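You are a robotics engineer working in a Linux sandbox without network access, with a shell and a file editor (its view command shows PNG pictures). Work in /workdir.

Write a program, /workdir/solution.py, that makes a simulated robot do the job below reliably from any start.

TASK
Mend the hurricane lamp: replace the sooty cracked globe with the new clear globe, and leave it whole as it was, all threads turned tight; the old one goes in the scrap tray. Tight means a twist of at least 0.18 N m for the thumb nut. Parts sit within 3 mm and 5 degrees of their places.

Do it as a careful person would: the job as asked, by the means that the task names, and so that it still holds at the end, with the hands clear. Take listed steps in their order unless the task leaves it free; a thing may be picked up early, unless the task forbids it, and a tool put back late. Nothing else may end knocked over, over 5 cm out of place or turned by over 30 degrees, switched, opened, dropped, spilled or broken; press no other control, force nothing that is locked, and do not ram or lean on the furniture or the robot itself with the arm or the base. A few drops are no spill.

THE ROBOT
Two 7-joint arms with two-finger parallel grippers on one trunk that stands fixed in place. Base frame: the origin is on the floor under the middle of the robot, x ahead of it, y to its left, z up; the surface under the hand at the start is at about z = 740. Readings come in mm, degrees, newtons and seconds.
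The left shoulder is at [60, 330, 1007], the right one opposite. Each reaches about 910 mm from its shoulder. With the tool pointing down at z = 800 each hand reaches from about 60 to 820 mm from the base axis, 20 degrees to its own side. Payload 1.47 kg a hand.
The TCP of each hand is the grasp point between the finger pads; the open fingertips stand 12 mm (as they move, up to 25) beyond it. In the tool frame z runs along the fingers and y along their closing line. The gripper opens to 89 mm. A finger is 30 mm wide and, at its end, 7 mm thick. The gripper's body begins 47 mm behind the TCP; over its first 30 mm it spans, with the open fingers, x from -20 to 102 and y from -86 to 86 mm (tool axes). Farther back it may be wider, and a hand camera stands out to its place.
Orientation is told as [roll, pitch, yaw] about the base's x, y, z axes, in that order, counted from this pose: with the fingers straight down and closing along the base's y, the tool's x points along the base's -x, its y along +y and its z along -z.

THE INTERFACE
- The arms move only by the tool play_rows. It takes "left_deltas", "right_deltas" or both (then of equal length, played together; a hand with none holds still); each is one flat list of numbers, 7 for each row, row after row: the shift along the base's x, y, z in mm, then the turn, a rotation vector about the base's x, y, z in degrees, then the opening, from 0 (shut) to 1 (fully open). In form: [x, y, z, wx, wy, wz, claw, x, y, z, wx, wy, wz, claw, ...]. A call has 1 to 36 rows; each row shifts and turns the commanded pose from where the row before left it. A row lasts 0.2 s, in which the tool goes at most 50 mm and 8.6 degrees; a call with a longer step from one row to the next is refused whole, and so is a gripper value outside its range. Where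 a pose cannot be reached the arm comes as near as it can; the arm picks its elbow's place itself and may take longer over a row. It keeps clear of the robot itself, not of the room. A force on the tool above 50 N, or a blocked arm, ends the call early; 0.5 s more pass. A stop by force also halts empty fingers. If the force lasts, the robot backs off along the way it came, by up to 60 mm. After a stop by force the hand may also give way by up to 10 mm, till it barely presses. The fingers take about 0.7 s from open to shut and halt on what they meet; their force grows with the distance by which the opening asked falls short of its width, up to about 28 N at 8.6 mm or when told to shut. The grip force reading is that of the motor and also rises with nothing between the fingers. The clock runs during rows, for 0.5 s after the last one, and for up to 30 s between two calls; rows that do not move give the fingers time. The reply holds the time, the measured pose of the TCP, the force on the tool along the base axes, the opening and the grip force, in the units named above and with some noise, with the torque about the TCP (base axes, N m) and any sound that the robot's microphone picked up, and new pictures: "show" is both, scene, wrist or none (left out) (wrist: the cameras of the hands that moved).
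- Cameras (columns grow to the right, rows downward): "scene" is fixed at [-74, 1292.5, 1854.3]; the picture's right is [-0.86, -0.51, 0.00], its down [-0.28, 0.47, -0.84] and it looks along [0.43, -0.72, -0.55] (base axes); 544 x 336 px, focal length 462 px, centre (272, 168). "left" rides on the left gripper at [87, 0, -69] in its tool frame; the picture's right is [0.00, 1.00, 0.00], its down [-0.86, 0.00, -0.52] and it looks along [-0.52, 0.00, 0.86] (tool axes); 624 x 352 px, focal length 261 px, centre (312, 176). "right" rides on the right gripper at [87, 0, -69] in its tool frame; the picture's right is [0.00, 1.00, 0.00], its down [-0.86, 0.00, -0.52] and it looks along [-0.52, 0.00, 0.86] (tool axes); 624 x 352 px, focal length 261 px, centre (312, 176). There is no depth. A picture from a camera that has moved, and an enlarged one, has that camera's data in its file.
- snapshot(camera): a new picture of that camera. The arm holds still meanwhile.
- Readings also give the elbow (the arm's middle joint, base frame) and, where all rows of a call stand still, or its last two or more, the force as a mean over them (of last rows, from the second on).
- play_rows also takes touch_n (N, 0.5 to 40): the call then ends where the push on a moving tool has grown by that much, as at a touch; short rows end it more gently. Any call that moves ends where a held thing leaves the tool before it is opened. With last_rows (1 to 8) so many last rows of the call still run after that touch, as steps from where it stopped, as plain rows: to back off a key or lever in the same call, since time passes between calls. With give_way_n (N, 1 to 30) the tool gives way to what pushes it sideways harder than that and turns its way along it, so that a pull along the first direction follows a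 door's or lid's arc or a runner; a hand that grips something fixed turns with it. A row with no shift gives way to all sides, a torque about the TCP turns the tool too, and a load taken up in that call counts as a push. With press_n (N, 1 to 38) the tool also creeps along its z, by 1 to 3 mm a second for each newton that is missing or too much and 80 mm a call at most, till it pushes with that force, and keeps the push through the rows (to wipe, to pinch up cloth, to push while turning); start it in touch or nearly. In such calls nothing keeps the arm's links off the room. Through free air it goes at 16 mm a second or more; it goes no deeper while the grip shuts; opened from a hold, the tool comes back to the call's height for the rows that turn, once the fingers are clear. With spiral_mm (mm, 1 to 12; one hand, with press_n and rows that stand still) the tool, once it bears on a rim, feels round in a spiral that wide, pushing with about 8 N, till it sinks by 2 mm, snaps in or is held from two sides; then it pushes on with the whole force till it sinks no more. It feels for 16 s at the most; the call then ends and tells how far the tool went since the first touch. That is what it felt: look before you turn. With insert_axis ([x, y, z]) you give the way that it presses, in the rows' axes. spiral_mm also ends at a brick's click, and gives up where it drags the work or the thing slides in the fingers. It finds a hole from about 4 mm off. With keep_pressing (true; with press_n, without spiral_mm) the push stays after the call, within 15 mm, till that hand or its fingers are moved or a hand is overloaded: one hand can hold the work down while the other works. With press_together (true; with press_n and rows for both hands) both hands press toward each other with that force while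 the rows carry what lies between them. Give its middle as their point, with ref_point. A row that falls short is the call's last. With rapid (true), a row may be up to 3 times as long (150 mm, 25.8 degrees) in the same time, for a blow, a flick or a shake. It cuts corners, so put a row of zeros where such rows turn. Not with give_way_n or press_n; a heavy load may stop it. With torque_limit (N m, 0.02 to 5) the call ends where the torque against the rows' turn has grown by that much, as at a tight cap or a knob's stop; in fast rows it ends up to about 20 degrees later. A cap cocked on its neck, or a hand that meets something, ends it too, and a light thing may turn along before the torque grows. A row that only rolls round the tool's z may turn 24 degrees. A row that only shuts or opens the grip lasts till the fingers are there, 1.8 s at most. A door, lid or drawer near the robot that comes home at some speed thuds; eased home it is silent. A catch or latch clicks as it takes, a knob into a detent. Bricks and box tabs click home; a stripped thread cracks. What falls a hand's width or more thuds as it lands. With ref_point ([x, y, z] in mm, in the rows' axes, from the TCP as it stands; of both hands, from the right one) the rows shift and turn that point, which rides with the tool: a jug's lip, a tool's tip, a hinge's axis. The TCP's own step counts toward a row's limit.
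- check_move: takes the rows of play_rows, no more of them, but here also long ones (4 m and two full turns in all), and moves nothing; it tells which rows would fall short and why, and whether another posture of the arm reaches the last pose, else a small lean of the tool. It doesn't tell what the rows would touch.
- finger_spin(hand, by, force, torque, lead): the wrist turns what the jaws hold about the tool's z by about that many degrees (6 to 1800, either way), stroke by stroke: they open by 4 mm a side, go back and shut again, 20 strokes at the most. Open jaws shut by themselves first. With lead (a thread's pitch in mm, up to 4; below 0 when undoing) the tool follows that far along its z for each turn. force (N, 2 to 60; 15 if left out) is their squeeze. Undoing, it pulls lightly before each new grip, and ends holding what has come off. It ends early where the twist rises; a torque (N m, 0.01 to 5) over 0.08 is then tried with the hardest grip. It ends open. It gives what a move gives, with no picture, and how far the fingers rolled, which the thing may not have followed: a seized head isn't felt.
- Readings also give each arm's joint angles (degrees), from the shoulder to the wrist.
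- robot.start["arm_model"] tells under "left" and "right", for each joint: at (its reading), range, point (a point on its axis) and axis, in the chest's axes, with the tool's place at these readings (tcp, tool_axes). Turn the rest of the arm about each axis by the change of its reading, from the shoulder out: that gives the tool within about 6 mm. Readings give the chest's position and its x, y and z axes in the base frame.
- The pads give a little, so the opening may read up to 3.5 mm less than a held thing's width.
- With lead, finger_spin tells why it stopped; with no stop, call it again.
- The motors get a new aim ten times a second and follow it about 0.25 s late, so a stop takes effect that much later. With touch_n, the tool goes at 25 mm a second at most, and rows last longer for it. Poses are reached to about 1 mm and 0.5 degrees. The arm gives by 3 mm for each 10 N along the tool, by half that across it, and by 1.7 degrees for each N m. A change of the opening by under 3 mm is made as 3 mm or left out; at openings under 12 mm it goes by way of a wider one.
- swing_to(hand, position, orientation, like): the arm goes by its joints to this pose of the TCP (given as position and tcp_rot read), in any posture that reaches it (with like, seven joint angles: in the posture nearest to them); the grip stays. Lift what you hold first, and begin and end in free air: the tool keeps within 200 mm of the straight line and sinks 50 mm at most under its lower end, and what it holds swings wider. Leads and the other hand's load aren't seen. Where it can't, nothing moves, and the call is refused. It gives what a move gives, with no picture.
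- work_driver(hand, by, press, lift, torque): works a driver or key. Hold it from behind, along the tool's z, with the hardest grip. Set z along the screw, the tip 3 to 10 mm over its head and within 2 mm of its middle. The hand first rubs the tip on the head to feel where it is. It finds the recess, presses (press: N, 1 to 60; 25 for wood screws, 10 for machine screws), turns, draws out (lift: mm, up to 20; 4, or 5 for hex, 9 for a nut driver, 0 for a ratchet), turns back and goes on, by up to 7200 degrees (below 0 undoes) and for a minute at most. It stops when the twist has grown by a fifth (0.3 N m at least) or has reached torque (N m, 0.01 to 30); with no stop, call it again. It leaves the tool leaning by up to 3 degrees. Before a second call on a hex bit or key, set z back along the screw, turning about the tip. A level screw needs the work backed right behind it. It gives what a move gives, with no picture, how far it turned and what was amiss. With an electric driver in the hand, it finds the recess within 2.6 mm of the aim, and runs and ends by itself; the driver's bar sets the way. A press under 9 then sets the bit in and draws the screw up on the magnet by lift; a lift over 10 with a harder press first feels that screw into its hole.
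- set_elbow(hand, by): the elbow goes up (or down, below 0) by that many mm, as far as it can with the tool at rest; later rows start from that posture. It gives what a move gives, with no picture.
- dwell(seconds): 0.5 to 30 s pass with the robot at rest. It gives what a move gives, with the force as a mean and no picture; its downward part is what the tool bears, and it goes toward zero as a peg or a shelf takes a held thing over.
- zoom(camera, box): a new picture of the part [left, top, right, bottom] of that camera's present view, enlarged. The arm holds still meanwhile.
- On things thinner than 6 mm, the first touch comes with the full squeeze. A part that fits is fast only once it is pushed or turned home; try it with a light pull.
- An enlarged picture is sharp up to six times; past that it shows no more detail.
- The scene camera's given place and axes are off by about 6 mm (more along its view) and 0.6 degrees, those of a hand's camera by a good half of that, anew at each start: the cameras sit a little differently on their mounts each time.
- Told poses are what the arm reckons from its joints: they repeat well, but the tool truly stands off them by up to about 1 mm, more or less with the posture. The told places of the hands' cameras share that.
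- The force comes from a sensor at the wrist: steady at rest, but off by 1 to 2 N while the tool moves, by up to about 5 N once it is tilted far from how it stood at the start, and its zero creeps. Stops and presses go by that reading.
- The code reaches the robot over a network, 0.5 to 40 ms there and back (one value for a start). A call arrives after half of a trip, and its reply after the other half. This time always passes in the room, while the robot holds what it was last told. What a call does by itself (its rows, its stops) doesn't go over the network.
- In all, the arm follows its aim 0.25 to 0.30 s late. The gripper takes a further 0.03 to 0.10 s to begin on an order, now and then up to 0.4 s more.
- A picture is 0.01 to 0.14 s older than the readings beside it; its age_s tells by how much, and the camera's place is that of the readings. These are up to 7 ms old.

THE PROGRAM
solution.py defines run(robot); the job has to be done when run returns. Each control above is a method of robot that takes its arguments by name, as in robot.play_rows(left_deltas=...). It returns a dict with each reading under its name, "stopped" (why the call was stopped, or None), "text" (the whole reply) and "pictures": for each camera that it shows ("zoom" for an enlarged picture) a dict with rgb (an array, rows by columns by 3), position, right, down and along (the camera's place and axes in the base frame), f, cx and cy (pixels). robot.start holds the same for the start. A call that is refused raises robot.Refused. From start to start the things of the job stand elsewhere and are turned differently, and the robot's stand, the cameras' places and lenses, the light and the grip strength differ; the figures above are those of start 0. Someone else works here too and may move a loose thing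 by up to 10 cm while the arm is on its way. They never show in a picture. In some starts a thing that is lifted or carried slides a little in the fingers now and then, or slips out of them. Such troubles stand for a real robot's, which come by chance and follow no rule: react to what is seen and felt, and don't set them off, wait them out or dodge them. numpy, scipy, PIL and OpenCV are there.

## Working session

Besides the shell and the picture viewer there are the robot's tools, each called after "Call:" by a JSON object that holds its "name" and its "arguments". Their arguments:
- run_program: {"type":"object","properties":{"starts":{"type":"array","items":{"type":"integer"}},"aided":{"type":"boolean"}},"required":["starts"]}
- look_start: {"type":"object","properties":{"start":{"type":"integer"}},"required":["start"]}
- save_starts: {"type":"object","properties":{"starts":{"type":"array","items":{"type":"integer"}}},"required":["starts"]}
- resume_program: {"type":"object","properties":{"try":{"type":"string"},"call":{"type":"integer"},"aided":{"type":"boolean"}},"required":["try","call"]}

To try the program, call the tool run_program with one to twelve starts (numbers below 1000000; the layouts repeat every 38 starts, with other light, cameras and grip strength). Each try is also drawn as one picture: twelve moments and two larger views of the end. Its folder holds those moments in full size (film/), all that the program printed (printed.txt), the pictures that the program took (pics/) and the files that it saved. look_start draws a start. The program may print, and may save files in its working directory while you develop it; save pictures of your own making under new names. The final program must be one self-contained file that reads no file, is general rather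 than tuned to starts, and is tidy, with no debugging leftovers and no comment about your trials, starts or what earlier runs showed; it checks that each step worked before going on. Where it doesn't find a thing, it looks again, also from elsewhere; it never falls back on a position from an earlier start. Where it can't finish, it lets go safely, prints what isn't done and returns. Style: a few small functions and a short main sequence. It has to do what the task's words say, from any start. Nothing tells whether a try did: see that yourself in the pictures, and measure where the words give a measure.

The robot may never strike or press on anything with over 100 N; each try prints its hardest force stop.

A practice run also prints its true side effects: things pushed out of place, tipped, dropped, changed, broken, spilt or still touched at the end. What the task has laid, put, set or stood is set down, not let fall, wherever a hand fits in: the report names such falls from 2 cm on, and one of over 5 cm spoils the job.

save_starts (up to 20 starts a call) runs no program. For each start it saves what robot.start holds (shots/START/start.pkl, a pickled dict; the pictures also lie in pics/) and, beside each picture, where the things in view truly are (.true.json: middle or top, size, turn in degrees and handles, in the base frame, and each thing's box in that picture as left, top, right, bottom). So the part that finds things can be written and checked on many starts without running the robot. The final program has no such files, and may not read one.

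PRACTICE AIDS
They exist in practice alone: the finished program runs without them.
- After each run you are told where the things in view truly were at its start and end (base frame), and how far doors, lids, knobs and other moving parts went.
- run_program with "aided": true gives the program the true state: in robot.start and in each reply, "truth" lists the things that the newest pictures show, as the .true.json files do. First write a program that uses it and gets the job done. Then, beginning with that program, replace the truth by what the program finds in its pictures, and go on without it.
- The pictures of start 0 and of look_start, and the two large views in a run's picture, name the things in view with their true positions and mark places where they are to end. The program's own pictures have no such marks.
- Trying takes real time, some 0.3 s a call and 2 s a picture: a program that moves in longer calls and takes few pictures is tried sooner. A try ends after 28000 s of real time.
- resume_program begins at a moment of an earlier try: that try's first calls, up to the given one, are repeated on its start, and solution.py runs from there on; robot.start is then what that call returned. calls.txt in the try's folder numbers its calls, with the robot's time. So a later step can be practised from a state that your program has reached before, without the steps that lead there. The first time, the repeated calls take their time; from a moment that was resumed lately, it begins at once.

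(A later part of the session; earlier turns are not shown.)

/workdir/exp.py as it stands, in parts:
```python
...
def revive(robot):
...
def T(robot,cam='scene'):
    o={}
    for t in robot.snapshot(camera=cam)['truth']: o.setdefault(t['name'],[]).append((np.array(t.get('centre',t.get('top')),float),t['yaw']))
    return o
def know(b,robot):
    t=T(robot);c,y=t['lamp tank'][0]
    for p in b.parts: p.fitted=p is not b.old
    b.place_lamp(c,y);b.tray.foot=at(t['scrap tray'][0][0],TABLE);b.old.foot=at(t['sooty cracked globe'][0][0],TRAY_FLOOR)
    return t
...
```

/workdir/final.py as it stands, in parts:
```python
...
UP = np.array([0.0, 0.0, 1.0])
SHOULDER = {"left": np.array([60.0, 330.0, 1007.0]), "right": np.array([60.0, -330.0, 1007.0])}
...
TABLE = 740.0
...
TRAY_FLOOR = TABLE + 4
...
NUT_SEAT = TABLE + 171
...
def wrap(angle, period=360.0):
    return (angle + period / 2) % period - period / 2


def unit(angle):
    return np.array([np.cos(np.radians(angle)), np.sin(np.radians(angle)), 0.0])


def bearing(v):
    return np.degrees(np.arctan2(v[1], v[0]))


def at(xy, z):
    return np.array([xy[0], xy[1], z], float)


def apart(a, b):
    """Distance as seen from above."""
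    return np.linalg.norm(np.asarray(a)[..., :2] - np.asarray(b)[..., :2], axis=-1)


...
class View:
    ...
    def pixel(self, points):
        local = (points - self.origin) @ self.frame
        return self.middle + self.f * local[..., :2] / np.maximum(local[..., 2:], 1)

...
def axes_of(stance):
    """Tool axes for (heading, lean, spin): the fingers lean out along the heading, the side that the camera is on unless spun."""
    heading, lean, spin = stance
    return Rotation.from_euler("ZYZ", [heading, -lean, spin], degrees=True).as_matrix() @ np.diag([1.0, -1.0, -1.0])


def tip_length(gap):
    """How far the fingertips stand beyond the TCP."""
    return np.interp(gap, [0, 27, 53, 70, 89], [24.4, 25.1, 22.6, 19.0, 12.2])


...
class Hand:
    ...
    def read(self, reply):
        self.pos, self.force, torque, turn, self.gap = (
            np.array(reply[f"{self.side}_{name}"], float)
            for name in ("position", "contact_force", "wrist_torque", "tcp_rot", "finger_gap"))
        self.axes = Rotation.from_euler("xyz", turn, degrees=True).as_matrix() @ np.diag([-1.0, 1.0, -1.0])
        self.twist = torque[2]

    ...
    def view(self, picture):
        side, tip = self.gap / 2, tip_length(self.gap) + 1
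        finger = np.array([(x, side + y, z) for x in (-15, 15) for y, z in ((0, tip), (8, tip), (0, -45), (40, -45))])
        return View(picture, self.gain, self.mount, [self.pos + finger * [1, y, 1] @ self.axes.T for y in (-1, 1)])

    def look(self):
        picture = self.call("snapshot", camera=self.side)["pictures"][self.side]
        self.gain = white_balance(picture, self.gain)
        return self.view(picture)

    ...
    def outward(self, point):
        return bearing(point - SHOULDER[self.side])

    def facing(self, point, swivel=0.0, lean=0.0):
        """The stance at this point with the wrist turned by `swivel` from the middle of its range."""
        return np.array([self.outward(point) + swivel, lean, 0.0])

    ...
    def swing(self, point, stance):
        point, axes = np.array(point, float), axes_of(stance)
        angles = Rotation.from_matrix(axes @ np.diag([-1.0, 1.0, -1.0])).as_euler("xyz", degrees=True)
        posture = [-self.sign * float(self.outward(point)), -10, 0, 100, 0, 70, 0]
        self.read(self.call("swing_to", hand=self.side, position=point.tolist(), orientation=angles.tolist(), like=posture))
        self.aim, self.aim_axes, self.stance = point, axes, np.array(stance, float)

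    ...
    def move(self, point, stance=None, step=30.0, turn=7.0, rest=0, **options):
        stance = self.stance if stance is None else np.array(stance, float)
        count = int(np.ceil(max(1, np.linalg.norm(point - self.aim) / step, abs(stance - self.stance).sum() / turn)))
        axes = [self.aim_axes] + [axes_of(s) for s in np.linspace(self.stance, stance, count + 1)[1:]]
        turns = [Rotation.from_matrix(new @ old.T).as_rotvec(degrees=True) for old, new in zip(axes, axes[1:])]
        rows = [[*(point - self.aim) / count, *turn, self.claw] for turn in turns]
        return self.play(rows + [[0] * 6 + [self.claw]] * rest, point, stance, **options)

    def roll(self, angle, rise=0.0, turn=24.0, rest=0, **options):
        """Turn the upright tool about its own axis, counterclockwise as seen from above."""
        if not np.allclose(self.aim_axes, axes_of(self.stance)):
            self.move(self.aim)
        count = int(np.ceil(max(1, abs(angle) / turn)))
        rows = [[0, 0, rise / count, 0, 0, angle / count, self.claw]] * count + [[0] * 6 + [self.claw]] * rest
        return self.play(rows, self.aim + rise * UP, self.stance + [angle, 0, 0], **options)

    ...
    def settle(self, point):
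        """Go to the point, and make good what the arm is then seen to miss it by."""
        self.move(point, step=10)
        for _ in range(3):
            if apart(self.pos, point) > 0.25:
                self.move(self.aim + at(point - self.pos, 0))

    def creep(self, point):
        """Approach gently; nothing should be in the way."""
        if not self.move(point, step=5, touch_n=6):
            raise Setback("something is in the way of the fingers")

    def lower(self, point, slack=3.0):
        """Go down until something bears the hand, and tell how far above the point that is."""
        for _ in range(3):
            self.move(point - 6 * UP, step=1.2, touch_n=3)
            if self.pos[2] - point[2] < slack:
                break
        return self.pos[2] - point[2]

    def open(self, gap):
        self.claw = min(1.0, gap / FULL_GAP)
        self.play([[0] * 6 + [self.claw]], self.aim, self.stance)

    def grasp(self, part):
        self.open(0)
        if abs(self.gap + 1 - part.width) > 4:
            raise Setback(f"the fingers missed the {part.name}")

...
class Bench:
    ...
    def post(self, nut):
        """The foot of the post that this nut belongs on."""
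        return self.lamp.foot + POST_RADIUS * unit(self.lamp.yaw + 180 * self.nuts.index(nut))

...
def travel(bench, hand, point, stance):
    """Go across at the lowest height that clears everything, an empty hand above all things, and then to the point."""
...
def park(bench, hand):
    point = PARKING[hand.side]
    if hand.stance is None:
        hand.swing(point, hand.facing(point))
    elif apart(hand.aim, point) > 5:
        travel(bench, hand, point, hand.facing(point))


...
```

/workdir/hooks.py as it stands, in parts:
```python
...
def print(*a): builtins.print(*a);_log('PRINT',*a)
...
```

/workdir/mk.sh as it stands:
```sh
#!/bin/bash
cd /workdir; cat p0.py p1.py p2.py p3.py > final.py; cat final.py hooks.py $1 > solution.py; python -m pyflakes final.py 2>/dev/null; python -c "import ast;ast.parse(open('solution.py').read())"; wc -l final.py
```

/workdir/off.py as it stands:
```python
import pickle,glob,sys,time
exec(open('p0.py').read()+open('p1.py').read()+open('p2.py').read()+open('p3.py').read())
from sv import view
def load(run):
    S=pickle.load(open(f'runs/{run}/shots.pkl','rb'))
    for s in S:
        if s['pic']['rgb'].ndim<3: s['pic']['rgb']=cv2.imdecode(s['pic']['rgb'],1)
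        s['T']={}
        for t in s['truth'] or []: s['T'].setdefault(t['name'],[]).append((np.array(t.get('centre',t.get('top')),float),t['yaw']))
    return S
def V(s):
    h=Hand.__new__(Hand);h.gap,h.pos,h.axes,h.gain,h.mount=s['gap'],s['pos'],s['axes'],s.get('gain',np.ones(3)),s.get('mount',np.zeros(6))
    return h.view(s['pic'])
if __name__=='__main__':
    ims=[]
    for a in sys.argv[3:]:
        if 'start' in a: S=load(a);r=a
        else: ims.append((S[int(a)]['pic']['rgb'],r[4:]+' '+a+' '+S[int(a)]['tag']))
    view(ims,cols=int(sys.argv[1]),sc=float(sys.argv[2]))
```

View /workdir/v/a.png

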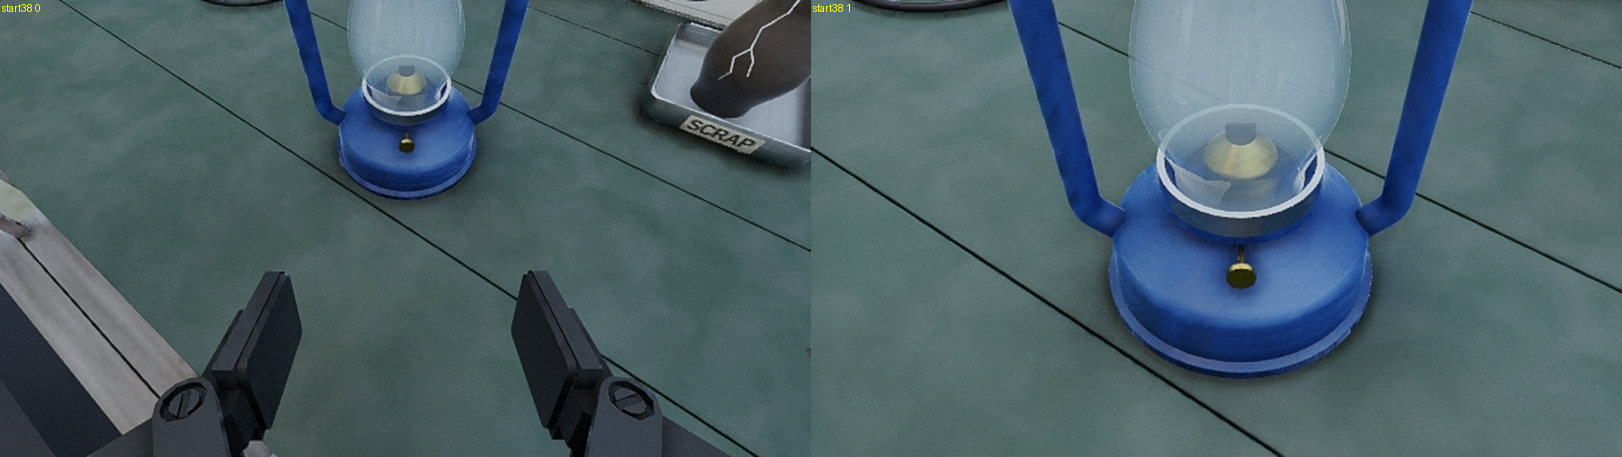

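```bash
cd /workdir && cat > e1.py <<'E'
@experiment
def run(robot):
    b,_=revive(robot);t=know(b,robot)
    L,R=b.left,b.right
    park(b,L)
    c=b.lamp.foot
    way=b.lamp.yaw+315
    st=np.array([way+180,50,90.]);st[0]=R.outward(c)+wrap(st[0]-R.outward(c))
    print(st,R.outward(c))
    al=axes_of(st)[:,2]
    R.open(0) if False else None
    R.swing(c+150*unit(way)+200*UP,st);R.open(0)
    for r in (42,46,50,54,58):
        p=c+r*unit(way)+38*UP-tip_length(0)*al
        R.move(p+22*UP+20*unit(way));R.settle(p+20*UP)
        d=R.lower(p-8*UP,40);z0=R.pos[2]
        R.move(R.aim,press_n=12,insert_axis=[0,0,-1],keep_pressing=True,rest=2)
        s='r %d touch z %.1f press z %.1f F %s'%(r,z0,R.pos[2],R.force)
        R.read(robot.dwell(seconds=2));s+=' later z %.1f F %s'%(R.pos[2],R.force)
        L.move(L.aim+5*UP);R.read(robot.dwell(seconds=1));s+=' after left z %.1f F %s'%(R.pos[2],R.force)
        print(s,'r',apart(R.pos+tip_length(0)*al,c).round(1),T(robot)['lamp tank'],_ST['right'])
        R.aim=R.pos;R.move(R.aim+20*UP,step=8)
E
cat exp.py e1.py > x.py; ./mk.sh x.py
```

```text
1045 final.py
```

Call:
{"name": "resume_program", "arguments": {"try": "runs/016_start38", "call": 380, "aided": true}}

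```text
start 38: the program crashed; ended at 600 s after 21 calls; force stops 0; side effects: none; picture: runs/019_start38/film.png
truly, at the start (base frame, mm): lamp tank middle [490.0, 167.0, 831.0], turned -62.0 degrees; clear globe middle [505.0, 8.0, 795.0], turned -102.0 degrees; lamp crown middle [490.0, 167.0, 934.0], turned -62.0 degrees; thumb nut middle [458.0, 227.0, 918.0], turned -62.0 degrees; thumb nut middle [521.0, 107.0, 918.0], turned -62.0 degrees; sooty cracked globe middle [490.0, 167.0, 851.0], turned -62.0 degrees; scrap tray top [722.0, -61.0, 744.0], turned -85.0 degrees
truly, at the end (base frame, mm): lamp tank middle [484.0, 161.0, 831.0], turned -53.0 degrees; clear globe middle [484.0, 162.0, 851.0], turned -87.0 degrees; lamp crown middle [484.0, 161.0, 934.0], turned -53.0 degrees; thumb nut middle [443.0, 215.0, 923.0], turned 52.0 degrees; thumb nut middle [525.0, 107.0, 923.0], turned 53.0 degrees; sooty cracked globe middle [715.0, -57.0, 799.0], turned -119.0 degrees; scrap tray top [722.0, -61.0, 744.0], turned -85.0 degrees; scrap tray middle [722.0, -61.0, 752.0], turned -85.0 degrees; perch ring middle [615.0, 520.0, 746.0], turned -90.0 degrees
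[82. 50. 90.] 49.187954399562116
r 42 touch z 796.8 press z 796.6 F [-3.  -3.5 11.3] later z 796.5 F [-2.8 -3.4 11.6] after left z 796.5 F [-3.  -3.7 11.5] r 41.6 [(array([484., 161., 831.]), -53.0)] [-34, 90, 74, 116, -99, 25, -88]
Traceback (most recent call last):
  File "solution.py", line 1133, in run
    try: f(robot)
         ~^^^^^^^
  File "solution.py", line 1158, in run
    R.aim=R.pos;R.move(R.aim+20*UP,step=8)
                ~~~~~~^^^^^^^^^^^^^^^^^^^^
  File "solution.py", line 335, in move
    return self.play(rows + [[0] * 6 + [self.claw]] * rest, point, stance, **options)
           ~~~~~~~~~^^^^^^^^^^^^^^^^^^^^^^^^^^^^^^^^^^^^^^^^^^^^^^^^^^^^^^^^^^^^^^^^^
  File "solution.py", line 326, in play
    raise Setback(f"the {self.side} hand fell short")
<run_path>.Setback: the right hand fell short
```

```bash
cd /workdir && python - <<'E'
s=open('e1.py').read()
s=s.replace("R.aim=R.pos;R.move(R.aim+20*UP,step=8)","""p0=R.pos;r=robot.play_rows(right_deltas=[0,0,7,0,0,0,0]*3);R.read(r);print('  up',R.pos-p0,r['stopped'],R.force,r['text'][:300].replace('\\n','|'));R.aim=R.pos""")
open('e1.py','w').write(s)
E
cat exp.py e1.py > x.py; ./mk.sh x.py
```

```text
1045 final.py
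```

Call:
{"name": "resume_program", "arguments": {"try": "runs/016_start38", "call": 380, "aided": true}}

```text
start 38: the program ran to its end; ended at 667 s after 69 calls; force stops 0; side effects: none; picture: runs/020_start38/film.png
truly, at the start (base frame, mm): lamp tank middle [490.0, 167.0, 831.0], turned -62.0 degrees; clear globe middle [505.0, 8.0, 795.0], turned -102.0 degrees; lamp crown middle [490.0, 167.0, 934.0], turned -62.0 degrees; thumb nut middle [458.0, 227.0, 918.0], turned -62.0 degrees; thumb nut middle [521.0, 107.0, 918.0], turned -62.0 degrees; sooty cracked globe middle [490.0, 167.0, 851.0], turned -62.0 degrees; scrap tray top [722.0, -61.0, 744.0], turned -85.0 degrees
truly, at the end (base frame, mm): lamp tank middle [484.0, 161.0, 831.0], turned -53.0 degrees; clear globe middle [484.0, 162.0, 851.0], turned -87.0 degrees; lamp crown middle [484.0, 161.0, 934.0], turned -53.0 degrees; thumb nut middle [443.0, 215.0, 923.0], turned 52.0 degrees; thumb nut middle [525.0, 107.0, 923.0], turned 53.0 degrees; sooty cracked globe middle [715.0, -57.0, 799.0], turned -119.0 degrees; scrap tray top [722.0, -61.0, 744.0], turned -85.0 degrees; scrap tray middle [722.0, -61.0, 752.0], turned -85.0 degrees
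-0.5  0.6 -0.6] time_s: 600.2|left_position: [328.4, 479.0, 1085.1]|left_tcp_rot: [0.2, 0.1, -151.0]|left_contact_force: [0.6, 0.0, 0.2]|left_wrist_torque: [0.0, 0.09, 0.0]|left_finger_gap: 40.0|left_grasp_force: 0.0|left_joint angles: [-74.1, -40.7, 29.9, 126.7, 19.2, 89.9, -21.5]|left_elbow: [41.8, 171.9, 1259.0]
r 46 touch z 794.4 press z 794.3 F [-2.3 -3.4 12.1] later z 794.2 F [-2.4 -3.5 12. ] after left z 794.2 F [-2.4 -3.5 11.9] r 45.5 [(array([484., 161., 831.]), -53.0)] [-35, 90, 73, 117, -100, 24, -87]
  up [ 0.3 -0.3 11.4] None [-0.6  0.6 -0.2] time_s: 616.1|left_position: [328.0, 478.7, 1089.7]|left_tcp_rot: [0.2, 0.1, -151.0]|left_contact_force: [0.6, 0.5, -0.3]|left_wrist_torque: [-0.07, 0.09, 0.0]|left_finger_gap: 40.0|left_grasp_force: 0.1|left_joint angles: [-74.0, -40.6, 29.6, 126.0, 19.0, 90.6, -21.4]|left_elbow: [42.0, 173.0, 1259
r 50 touch z 791.4 press z 791.2 F [-2.7 -3.9 12. ] later z 791.2 F [-2.7 -3.8 12.2] after left z 791.2 F [-2.5 -3.8 11.9] r 50.3 [(array([484., 161., 831.]), -53.0)] [-35, 90, 72, 117, -100, 23, -88]
  up [ 0.1  0.6 12.3] None [-0.8  0.2 -0.2] time_s: 632.6|left_position: [327.8, 478.5, 1095.1]|left_tcp_rot: [0.2, 0.1, -151.0]|left_contact_force: [0.7, 0.4, -0.3]|left_wrist_torque: [-0.05, 0.08, 0.01]|left_finger_gap: 40.0|left_grasp_force: 0.1|left_joint angles: [-74.0, -40.4, 29.4, 125.0, 18.8, 91.4, -21.3]|left_elbow: [42.2, 174.3, 126
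r 54 touch z 789.0 press z 788.9 F [-2.6 -3.8 12.4] later z 788.9 F [-2.7 -3.9 12.5] after left z 788.8 F [-2.8 -3.8 12.6] r 53.9 [(array([484., 161., 831.]), -53.0)] [-36, 89, 71, 118, -99, 22, -88]
  up [-0.7  0.5 12.1] None [-0.6  0.8  0.1] time_s: 649.2|left_position: [327.9, 478.3, 1100.2]|left_tcp_rot: [0.2, 0.1, -151.0]|left_contact_force: [0.7, 0.3, -0.3]|left_wrist_torque: [-0.02, 0.09, 0.0]|left_finger_gap: 40.0|left_grasp_force: 0.1|left_joint angles: [-74.0, -40.1, 29.1, 124.1, 18.5, 92.1, -21.2]|left_elbow: [42.0, 174.9, 1261
r 58 touch z 785.2 press z 784.8 F [-2.8 -4.2 11.9] later z 784.8 F [-2.2 -4.1 11.7] after left z 784.8 F [-2.4 -3.7 11.7] r 57.5 [(array([484., 161., 831.]), -53.0)] [-36, 88, 70, 118, -100, 21, -88]
  up [ 0.2  0.1 12. ] None [-0.8  0.5 -0.3] time_s: 666.5|left_position: [327.8, 478.2, 1106.4]|left_tcp_rot: [0.2, 0.1, -151.0]|left_contact_force: [0.6, 0.4, -0.1]|left_wrist_torque: [-0.03, 0.09, 0.0]|left_finger_gap: 40.0|left_grasp_force: 0.0|left_joint angles: [-74.0, -39.8, 28.9, 123.0, 18.3, 93.0, -21.0]|left_elbow: [41.8, 177.0, 1261
```

```bash
cd /workdir && sed -n 594,600p runs/016_start38/calls.txt; cat > e1.py <<'E'
def twist_test(b,robot,nut,tag):
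    L=b.left
    p=b.post(nut)
    st=L.facing(p,40)
    L.open(40)
    travel(b,L,at(p,NUT_SEAT+nut.hold+45),st)
    L.settle(at(p,NUT_SEAT+nut.hold+16));L.creep(at(L.aim,NUT_SEAT+nut.hold));L.move(L.aim,rest=2);s0=L.twist
    t0=T(robot)['lamp tank'][0]
    L.grasp(nut);tw=[]
    for i in range(12):
        L.roll(-2.5,rest=2);tw.append(round(L.twist-s0,2))
    L.open(40);t1=T(robot)['lamp tank'][0]
    print(tag,[float(x) for x in tw],t0,t1)
    L.move(L.aim+45*UP)
def release(R,robot):
    R.read(robot.play_rows(right_deltas=[0,0,7,0,0,0,0]*4));R.aim=R.pos
@experiment
def run(robot):
    b,_=revive(robot);t=know(b,robot)
    L,R=b.left,b.right
    park(b,L)
    near,far=sorted(b.nuts,key=lambda n:apart(b.post(n),SHOULDER['right']))
    twist_test(b,robot,near,'free');know(b,robot);park(b,L)
    # post grip
    p=b.post(near);c=b.lamp.foot
    st=np.array([R.outward(p)+25,55,180.]);al=axes_of(st)[:,2]
    R.swing(at(p,825)-120*al,st);R.open(30)
    R.creep(at(p,825)-10*al);R.open(0);print('gap',R.gap,R.force,_ST['right'])
    twist_test(b,robot,near,'post near');know(b,robot)
    twist_test(b,robot,far,'post far');know(b,robot);park(b,L)
    R.open(30);R.move(R.aim-120*al)
    for back in (0,3):
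        c=b.lamp.foot;way=bearing(b.post(near)-c)-45
        st=np.array([R.outward(c)+20,50,90.]);al=axes_of(st)[:,2]
        p=c+44*unit(way)+38*UP-tip_length(0)*al
        R.swing(p-120*al+20*UP,st);R.open(0)
        R.move(p+22*UP+20*unit(way));R.settle(p+20*UP)
        R.lower(p-8*UP,40)
        R.move(R.aim-back*unit(st[0]),press_n=15,insert_axis=[0,0,-1],keep_pressing=True,rest=2)
        print('press',R.force,R.pos)
        twist_test(b,robot,near,'press back %d'%back);R.read(robot.dwell(seconds=0.5));print(R.force,R.pos);know(b,robot);park(b,L)
        release(R,robot);R.move(R.aim-100*al)
E
cat exp.py e1.py > x.py; ./mk.sh x.py
```

```text
594 922.0 s play_rows
595 923.1 s play_rows
596 930.8 s play_rows
597 931.8 s play_rows
598 933.6 s play_rows
599 933.6 s snapshot
600 934.4 s play_rows
1045 final.py
```

Call:
{"name": "resume_program", "arguments": {"try": "runs/016_start38", "call": 598, "aided": true}}

```text
start 38: the program crashed; ended at 935 s after 5 calls; force stops 0; side effects: none; picture: runs/021_start38/film.png
truly, at the start (base frame, mm): lamp tank middle [490.0, 167.0, 831.0], turned -62.0 degrees; clear globe middle [505.0, 8.0, 795.0], turned -102.0 degrees; lamp crown middle [490.0, 167.0, 934.0], turned -62.0 degrees; thumb nut middle [458.0, 227.0, 918.0], turned -62.0 degrees; thumb nut middle [521.0, 107.0, 918.0], turned -62.0 degrees; sooty cracked globe middle [490.0, 167.0, 851.0], turned -62.0 degrees; scrap tray top [722.0, -61.0, 744.0], turned -85.0 degrees
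truly, at the end (base frame, mm): lamp tank middle [500.0, 173.0, 831.0], turned -66.0 degrees; clear globe middle [501.0, 173.0, 851.0], turned -100.0 degrees; lamp crown middle [501.0, 172.0, 934.0], turned -66.0 degrees; thumb nut middle [472.0, 235.0, 918.0], turned -103.0 degrees; thumb nut middle [528.0, 111.0, 918.0], turned -103.0 degrees; sooty cracked globe middle [715.0, -57.0, 799.0], turned -119.0 degrees
Traceback (most recent call last):
  File "solution.py", line 1133, in run
    try: f(robot)
         ~^^^^^^^
  File "solution.py", line 1155, in run
    b,_=revive(robot);t=know(b,robot)
                        ~~~~^^^^^^^^^
  File "solution.py", line 1129, in know
    b.place_lamp(c,y);b.tray.foot=at(t['scrap tray'][0][0],TABLE);b.old.foot=at(t['sooty cracked globe'][0][0],TRAY_FLOOR)
                                     ~^^^^^^^^^^^^^^
KeyError: 'scrap tray'
```

```bash
cd /workdir && python - <<'E'
s=open('exp.py').read()
s=s.replace("b.tray.foot=at(t['scrap tray'][0][0],TABLE);b.old.foot=at(t['sooty cracked globe'][0][0],TRAY_FLOOR)","\n    if 'sooty cracked globe' in t: b.old.foot=at(t['sooty cracked globe'][0][0],TRAY_FLOOR);b.tray.foot=at(b.old.foot,TABLE)")
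open('exp.py','w').write(s)
E
cat exp.py e1.py > x.py; ./mk.sh x.py
```

```text
1045 final.py
```

Call:
{"name": "resume_program", "arguments": {"try": "runs/016_start38", "call": 598, "aided": true}}

```text
start 38: the program ran to its end; ended at 1145 s after 179 calls; force stops 0; side effects: none; picture: runs/022_start38/film.png
truly, at the start (base frame, mm): lamp tank middle [490.0, 167.0, 831.0], turned -62.0 degrees; clear globe middle [505.0, 8.0, 795.0], turned -102.0 degrees; lamp crown middle [490.0, 167.0, 934.0], turned -62.0 degrees; thumb nut middle [458.0, 227.0, 918.0], turned -62.0 degrees; thumb nut middle [521.0, 107.0, 918.0], turned -62.0 degrees; sooty cracked globe middle [490.0, 167.0, 851.0], turned -62.0 degrees; scrap tray top [722.0, -61.0, 744.0], turned -85.0 degrees
truly, at the end (base frame, mm): lamp tank middle [572.0, 169.0, 831.0], turned -128.0 degrees; clear globe middle [572.0, 168.0, 851.0], turned -162.0 degrees; lamp crown middle [572.0, 168.0, 934.0], turned -128.0 degrees; thumb nut middle [614.0, 222.0, 918.0], turned 178.0 degrees; thumb nut middle [530.0, 115.0, 918.0], turned -171.0 degrees; sooty cracked globe middle [715.0, -57.0, 799.0], turned -119.0 degrees; scrap tray middle [722.0, -61.0, 752.0], turned -85.0 degrees; perch ring middle [615.0, 520.0, 746.0], turned -90.0 degrees
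free [-0.03, 0.12, 0.03, 0.12, 0.1, 0.15, 0.07, 0.1, 0.09, 0.08, 0.07, 0.07] (array([500., 173., 831.]), -66.0) (array([528., 179., 831.]), -90.0)
gap 14.1 [-0.7  0.9 -0.4] [-19, 65, 74, 120, 45, -24, 74]
post near [0.09, 0.11, 0.16, 0.14, -0.01, 0.09, 0.08, -0.08, 0.0, -0.07, -0.02, 0.02] (array([528., 178., 831.]), -90.0) (array([529., 178., 831.]), -91.0)
post far [0.17, 0.11, 0.16, 0.13, 0.35, 0.44, 0.39, 0.4, 0.28, 0.38, 0.32, 0.3] (array([528., 178., 831.]), -91.0) (array([529., 178., 831.]), -91.0)
press [-6.5 -5.5 14.7] [490. 130. 797.]
press back 0 [0.16, 0.25, 0.13, 0.21, 0.17, 0.17, 0.2, 0.14, 0.13, 0.11, 0.14, 0.14] (array([529., 178., 831.]), -91.0) (array([556., 175., 831.]), -114.0)
[-1.1 -0.9 14.1] [493.2 131.8 789.7]
press [-3.8 -0.8 13.2] [506.9 142.1 799.3]
press back 3 [0.03, 0.0, -0.02, 0.01, 0.17, 0.14, 0.08, 0.16, 0.16, 0.18, 0.14, 0.2] (array([557., 176., 831.]), -114.0) (array([572., 169., 831.]), -128.0)
[-2.  -2.  14.1] [510.  141.1 795.3]
```

```bash
cd /workdir && python - <<'E'
s=open('e1.py').read()
a=s.index("    twist_test(b,robot,near,'free')");b=s.index("    # post grip")
s=s[:a]+s[b:s.index("    for back in")]
s=s.replace("range(12)","range(24)").replace("tw.append(round(L.twist-s0,2))","tw.append('%.2f/%.1f'%(L.twist-s0,L.gap)+('/%d'%T(robot)['lamp tank'][0][1] if i%4==3 else ''))").replace("[float(x) for x in tw]","' '.join(tw)").replace("L.facing(p,40)","L.facing(p,60)")
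s=s.replace("    twist_test(b,robot,far,'post far')","    print(T(robot)['thumb nut']);twist_test(b,robot,far,'post far')")
open('e1.py','w').write(s)
E
cat exp.py e1.py > x.py; ./mk.sh x.py
```

```text
1045 final.py
```

Call:
{"name": "resume_program", "arguments": {"try": "runs/016_start38", "call": 598, "aided": true}}

```text
start 38: the program ran to its end; ended at 1044 s after 108 calls; force stops 0; side effects: none; picture: runs/023_start38/film.png
truly, at the start (base frame, mm): lamp tank middle [490.0, 167.0, 831.0], turned -62.0 degrees; clear globe middle [505.0, 8.0, 795.0], turned -102.0 degrees; lamp crown middle [490.0, 167.0, 934.0], turned -62.0 degrees; thumb nut middle [458.0, 227.0, 918.0], turned -62.0 degrees; thumb nut middle [521.0, 107.0, 918.0], turned -62.0 degrees; sooty cracked globe middle [490.0, 167.0, 851.0], turned -62.0 degrees; scrap tray top [722.0, -61.0, 744.0], turned -85.0 degrees
truly, at the end (base frame, mm): lamp tank middle [522.0, 177.0, 831.0], turned -86.0 degrees; clear globe middle [522.0, 176.0, 851.0], turned -120.0 degrees; lamp crown middle [522.0, 177.0, 934.0], turned -86.0 degrees; thumb nut middle [517.0, 245.0, 918.0], turned -140.0 degrees; thumb nut middle [527.0, 109.0, 918.0], turned -135.0 degrees; sooty cracked globe middle [715.0, -57.0, 799.0], turned -119.0 degrees; scrap tray middle [722.0, -61.0, 752.0], turned -85.0 degrees; perch ring middle [615.0, 520.0, 746.0], turned -90.0 degrees; leaflet middle [939.0, 29.0, 873.0], turned -86.0 degrees
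gap 14.1 [-0.5  0.4  0. ] [-19, 67, 75, 119, 48, -25, 69]
post near 0.17/25.6 0.15/25.6 0.18/25.6 0.12/25.3/-66 0.02/25.3 0.02/25.3 0.03/25.0 -0.03/25.0/-66 -0.03/24.3 -0.04/24.0 0.23/23.7 0.25/23.7/-67 0.13/23.7 0.18/23.7 0.30/23.7 0.23/23.7/-72 0.16/24.0 0.08/24.0 0.28/24.0 0.24/24.0/-78 0.22/24.0 0.25/24.0 0.35/24.0 0.26/24.0/-85 (array([500., 173., 831.]), -66.0) (array([521., 176., 831.]), -85.0)
[(array([514., 244., 918.]), -122.0), (array([527., 109., 918.]), -134.0)]
post far 0.02/25.3 0.02/25.0 0.01/24.3 -0.12/24.0/-85 0.11/23.7 0.23/23.7 0.19/23.7 0.06/23.7/-85 0.32/23.7 0.38/24.0 0.28/24.0 0.22/24.0/-85 0.32/24.0 0.37/24.3 0.20/24.3 0.33/25.0/-85 0.18/25.0 0.26/25.3 0.24/25.3 0.08/25.3/-86 0.11/25.6 0.12/25.6 -0.02/25.6 0.04/25.3/-86 (array([520., 177., 831.]), -85.0) (array([522., 177., 831.]), -86.0)
```

```bash
cd /workdir && cat > e1.py <<'E'
def rel(robot,p):
    t=T(robot);y=t['lamp tank'][0][1]
    n=min(t['thumb nut'],key=lambda n:apart(n[0],p))
    return '%d|%d'%(wrap(n[1]-y),y)
def twist_test(b,robot,nut,tag,back=0,n=20):
    L=b.left
    p=b.post(nut)
    st=L.facing(p,30)
    L.open(40)
    travel(b,L,at(p,NUT_SEAT+nut.hold+45),st)
    L.settle(at(p,NUT_SEAT+nut.hold+16));L.creep(at(L.aim,NUT_SEAT+nut.hold));L.move(L.aim,rest=2);s0=L.twist
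    L.grasp(nut);out=[]
    if back:
        for i in range(back//5):
            L.roll(5,rest=2);out.append('%.2f/%.1f/%s'%(L.twist-s0,L.gap,rel(robot,p)))
        print(tag,'undo',' '.join(out));out=[]
    for i in range(n):
        L.roll(-5,rest=2);tw=[L.twist-s0]
        for k in range(3): L.read(robot.dwell(seconds=0.5));tw.append(L.twist-s0)
        out.append('%s/%.1f/%s'%(','.join('%.0f'%(100*x) for x in tw),L.gap,rel(robot,p)))
    L.open(40)
    print(tag,'  '.join(out),'end',rel(robot,p))
    L.move(L.aim+45*UP)
@experiment
def run(robot):
    b,_=revive(robot);t=know(b,robot)
    L,R=b.left,b.right
    park(b,L)
    near,far=sorted(b.nuts,key=lambda n:apart(b.post(n),SHOULDER['right']))
    p=b.post(near);c=b.lamp.foot
    st=np.array([bearing(c-p),50,180.]);al=axes_of(st)[:,2]
    tip=at(p,784)+15*unit(st[0]);pt=tip-tip_length(14)*al
    R.swing(pt-120*al,st);R.open(30)
    R.creep(pt);R.open(0);print('gap',R.gap,R.force,_ST['right'],st,R.outward(p))
    twist_test(b,robot,far,'far',back=70,n=22);know(b,robot)
    twist_test(b,robot,near,'near',back=0,n=14);know(b,robot)
    R.look()
E
cat exp.py e1.py > x.py; ./mk.sh x.py
```

```text
1045 final.py
```

Call:
{"name": "resume_program", "arguments": {"try": "runs/016_start38", "call": 598, "aided": true}}

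```text
start 38: the program ran to its end; ended at 1146 s after 249 calls; force stops 0; side effects: hurr tank is still touched; picture: runs/024_start38/film.png
truly, at the start (base frame, mm): lamp tank middle [490.0, 167.0, 831.0], turned -62.0 degrees; clear globe middle [505.0, 8.0, 795.0], turned -102.0 degrees; lamp crown middle [490.0, 167.0, 934.0], turned -62.0 degrees; thumb nut middle [458.0, 227.0, 918.0], turned -62.0 degrees; thumb nut middle [521.0, 107.0, 918.0], turned -62.0 degrees; sooty cracked globe middle [490.0, 167.0, 851.0], turned -62.0 degrees; scrap tray top [722.0, -61.0, 744.0], turned -85.0 degrees
truly, at the end (base frame, mm): lamp tank middle [513.0, 175.0, 831.0], turned -78.0 degrees; clear globe middle [514.0, 175.0, 851.0], turned -112.0 degrees; lamp crown middle [513.0, 174.0, 934.0], turned -78.0 degrees; thumb nut middle [499.0, 241.0, 918.0], turned -134.0 degrees; thumb nut middle [528.0, 108.0, 918.0], turned -130.0 degrees; sooty cracked globe middle [715.0, -57.0, 799.0], turned -119.0 degrees; scrap tray middle [722.0, -61.0, 752.0], turned -85.0 degrees; leaflet middle [939.0, 29.0, 873.0], turned -86.0 degrees; perch ring middle [615.0, 520.0, 746.0], turned -90.0 degrees
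gap 14.1 [-0.2  2.1  0.2] [31, 46, -3, 88, 63, 62, 55] [114.  50. 180.] 43.31169225472422
far undo -0.05/25.0/-33|-66 -0.09/25.0/-28|-66 -0.04/25.0/-23|-66 -0.02/25.0/-18|-66 -0.03/25.0/-13|-66 -0.01/25.0/-7|-66 -0.03/25.0/-2|-66 -0.03/25.0/3|-66 -0.03/25.0/8|-66 -0.04/25.0/13|-66 0.00/25.0/18|-66 -0.04/25.0/23|-66 -0.01/25.0/28|-66 -0.03/25.0/33|-66
far -2,-3,-4,-2/24.3/28|-66  -3,-2,-4,-4/24.3/24|-66  -2,-3,-3,-4/24.3/19|-66  -4,-5,-4,-5/24.3/14|-66  -2,-4,-3,-5/24.3/9|-66  -1,-3,-3,-4/24.3/5|-66  -3,-3,-2,-3/24.0/3|-66  0,-5,-3,-1/24.0/-2|-66  -2,-3,-1,-3/24.0/-7|-66  0,0,-2,-1/24.0/-12|-66  -1,-2,-4,-3/24.0/-17|-66  2,3,1,1/24.0/-22|-66  3,-2,-1,0/24.0/-27|-66  7,0,1,2/23.7/-31|-66  7,6,5,3/23.7/-35|-66  18,12,9,6/23.7/-39|-66  21,15,8,3/23.7/-44|-66  25,20,11,9/23.7/-48|-66  34,22,14,15/24.0/-52|-66  38,23,17,13/24.0/-56|-66  29,19,25,11/25.0/-56|-67  31,25,13,17/25.3/-56|-67 end -56|-67
near 23,20,15,14/24.0/-43|-67  31,20,16,17/24.0/-47|-67  28,19,15,15/24.3/-49|-68  23,12,15,13/25.0/-50|-68  21,21,16,21/25.3/-50|-68  26,16,12,11/25.6/-51|-68  22,14,12,13/25.6/-51|-68  13,15,7,12/25.3/-51|-68  9,8,1,2/25.0/-51|-68  1,1,0,-8/24.3/-51|-68  14,12,11,6/23.7/-51|-68  26,20,15,10/23.7/-51|-70  29,22,18,19/24.0/-52|-74  27,19,17,16/24.0/-53|-78 end -52|-78
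```

```bash
cd /workdir && cat > e1.py <<'E'
def rel(robot,p):
    t=T(robot);y=t['lamp tank'][0][1]
    n=min(t['thumb nut'],key=lambda n:apart(n[0],p))
    return '%d|%d'%(wrap(n[1]-y),y)
def twist_test(b,robot,nut,tag):
    L=b.left
    p=b.post(nut)
    st=L.facing(p,60)
    L.open(40)
    travel(b,L,at(p,NUT_SEAT+nut.hold+45),st)
    L.settle(at(p,NUT_SEAT+nut.hold+16));L.creep(at(L.aim,NUT_SEAT+nut.hold));L.move(L.aim,rest=2);s0=L.twist
    L.grasp(nut);L.roll(50,turn=4);print(tag,'undone',rel(robot,p))
    for lim in (0.08,0.12,0.16,0.2,0.24,0.28,0.32):
        L.open(34);L.move(L.aim,rest=2);L.grasp(nut);h=L.stance[0];t0=L.twist-s0;g=L.gap
        free=L.roll(-60 if lim<.25 else -20,turn=1.7,torque_limit=lim)
        print('  lim',lim,'start %.2f gap %.1f'%(t0,g),'free' if free else 'stop','after %.1f'%(h-L.stance[0]),'tw %.2f gap %.1f'%(L.twist-s0,L.gap),rel(robot,p))
    for lim in (0.08,0.12,0.16,0.2,0.24,0.28):
        L.open(34);L.move(L.aim,rest=2);L.grasp(nut);h=L.stance[0];t0=L.twist-s0;g=L.gap
        free=L.roll(10,turn=0.5,torque_limit=lim)
        print('  undo lim',lim,'start %.2f gap %.1f'%(t0,g),'free' if free else 'stop','after %.1f'%(h-L.stance[0]),'tw %.2f gap %.1f'%(L.twist-s0,L.gap),rel(robot,p))
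        if free: break
    L.open(40)
    L.move(L.aim+45*UP)
@experiment
def run(robot):
    b,_=revive(robot);t=know(b,robot)
    L,R=b.left,b.right
    park(b,L)
    near,far=sorted(b.nuts,key=lambda n:apart(b.post(n),SHOULDER['right']))
    p=b.post(near);c=b.lamp.foot
    st=np.array([R.outward(p)+25,55,180.]);al=axes_of(st)[:,2]
    R.swing(at(p,825)-120*al,st);R.open(30)
    R.creep(at(p,825)-10*al);R.open(0);print('gap',R.gap,R.force,_ST['right'])
    twist_test(b,robot,far,'far');know(b,robot)
    twist_test(b,robot,near,'near');know(b,robot)
E
cat exp.py e1.py > x.py; ./mk.sh x.py
```

```text
1045 final.py
```

Call:
{"name": "resume_program", "arguments": {"try": "runs/016_start38", "call": 598, "aided": true}}

```text
start 38: the program ran to its end; ended at 1101 s after 148 calls; force stops 0; side effects: hurr tank is still touched; picture: runs/025_start38/film.png
truly, at the start (base frame, mm): lamp tank middle [490.0, 167.0, 831.0], turned -62.0 degrees; clear globe middle [505.0, 8.0, 795.0], turned -102.0 degrees; lamp crown middle [490.0, 167.0, 934.0], turned -62.0 degrees; thumb nut middle [458.0, 227.0, 918.0], turned -62.0 degrees; thumb nut middle [521.0, 107.0, 918.0], turned -62.0 degrees; sooty cracked globe middle [490.0, 167.0, 851.0], turned -62.0 degrees; scrap tray top [722.0, -61.0, 744.0], turned -85.0 degrees
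truly, at the end (base frame, mm): lamp tank middle [492.0, 167.0, 831.0], turned -60.0 degrees; clear globe middle [493.0, 167.0, 851.0], turned -95.0 degrees; lamp crown middle [492.0, 167.0, 934.0], turned -60.0 degrees; thumb nut middle [458.0, 227.0, 918.0], turned -92.0 degrees; thumb nut middle [526.0, 108.0, 918.0], turned -96.0 degrees; sooty cracked globe middle [715.0, -57.0, 799.0], turned -119.0 degrees; scrap tray middle [722.0, -61.0, 752.0], turned -85.0 degrees; leaflet middle [939.0, 29.0, 873.0], turned -86.0 degrees; perch ring middle [615.0, 520.0, 746.0], turned -90.0 degrees
gap 14.1 [-0.4 -0.2 -0.3] [-19, 66, 75, 119, 48, -24, 70]
far undone 6|-66
  lim 0.08 start 0.03 gap 23.7 stop after 24.7 tw -0.05 gap 23.7 -18|-66
  lim 0.12 start -0.01 gap 23.7 stop after 6.6 tw -0.08 gap 23.7 -25|-66
  lim 0.16 start -0.01 gap 23.7 stop after 6.3 tw 0.02 gap 23.7 -31|-66
  lim 0.2 start -0.07 gap 23.7 stop after 5.4 tw -0.17 gap 23.7 -36|-66
  lim 0.24 start 0.07 gap 23.7 stop after 0.9 tw -0.07 gap 23.7 -38|-66
  lim 0.28 start -0.04 gap 23.7 stop after 1.2 tw -0.08 gap 23.7 -39|-66
  lim 0.32 start 0.06 gap 23.7 stop after 1.4 tw -0.17 gap 23.7 -41|-66
  undo lim 0.08 start 0.13 gap 23.7 stop after -0.2 tw 0.01 gap 23.7 -40|-66
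  undo lim 0.12 start 0.09 gap 23.7 stop after -0.8 tw 0.03 gap 23.7 -40|-66
  undo lim 0.16 start 0.11 gap 23.7 free after -10.0 tw -0.12 gap 23.7 -32|-65
near undone -9|-64
  lim 0.08 start 0.01 gap 23.7 stop after 10.6 tw -0.01 gap 23.7 -20|-63
  lim 0.12 start -0.01 gap 23.7 stop after 6.9 tw -0.06 gap 23.7 -27|-63
  lim 0.16 start -0.02 gap 23.7 stop after 3.6 tw -0.07 gap 23.7 -30|-63
  lim 0.2 start 0.02 gap 23.7 stop after 2.4 tw -0.08 gap 23.7 -32|-63
  lim 0.24 start -0.01 gap 23.7 stop after 3.6 tw 0.01 gap 23.7 -36|-63
  lim 0.28 start 0.03 gap 23.7 stop after 1.1 tw -0.14 gap 23.7 -37|-63
  lim 0.32 start -0.08 gap 23.7 stop after 7.5 tw -0.02 gap 23.7 -41|-66
  undo lim 0.08 start -0.03 gap 23.7 stop after -0.3 tw -0.01 gap 23.7 -42|-65
  undo lim 0.12 start -0.02 gap 23.7 stop after -0.8 tw 0.12 gap 23.7 -41|-65
  undo lim 0.16 start 0.04 gap 23.7 stop after -1.6 tw -0.03 gap 23.7 -41|-64
  undo lim 0.2 start 0.02 gap 23.7 free after -10.0 tw -0.13 gap 23.7 -36|-61
```

```bash
cd /workdir && cat > t.py <<'E'
from off import *
S=load('018_start38');s=S[1];v=V(s)
c=np.array([484,161,0.]);u=unit(-53)
r=np.arange(-95,95,0.2);z=np.arange(860,735,-0.2)
P=c+r[None,:,None]*u+z[:,None,None]*UP
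im=cv2.remap(s['pic']['rgb'],v.pixel(P).astype(np.float32),None,cv2.INTER_LINEAR)
im=np.clip(im*1.6,0,255).astype(np.uint8)
for k in range(-90,91,10):
    x=int((k+95)/.2);im[:,x]=(im[:,x]*.5+100);cv2.putText(im,str(k),(x-10,12),0,.4,(255,255,0))
for k in range(740,860,10):
    y=int((860-k)/.2);im[y]=(im[y]*.5+100);cv2.putText(im,str(k),(0,y),0,.4,(255,255,0))
view([(im,'')],cols=1,sc=1.2)
E
python t.py; python kin.py | head -24
```

```text
left
[-41.  329.8 882.4]
[[-1.  0.  0.]
 [-0. -1. -0.]
 [ 0. -0.  1.]]
[[ 60.  330.    0. ]
 [ 60.  330.    0. ]
 [ 60.  330.  293. ]
 [112.5 330.  293. ]
 [ 35.  330.  635.5]
 [ 35.  330.  635.5]
 [-41.  329.9 732.6]]
[[ 0.  0. -1.]
 [-0.  1.  0.]
 [-0. -0. -1.]
 [-0.  1. -0.]
 [-0. -0. -1.]
 [-0.  1. -0.]
 [-0.  0. -1.]]
right
[ -41.  -330.1  882.3]
[[-1.  0.  0.]
 [-0. -1.  0.]
 [ 0.  0.  1.]]
```

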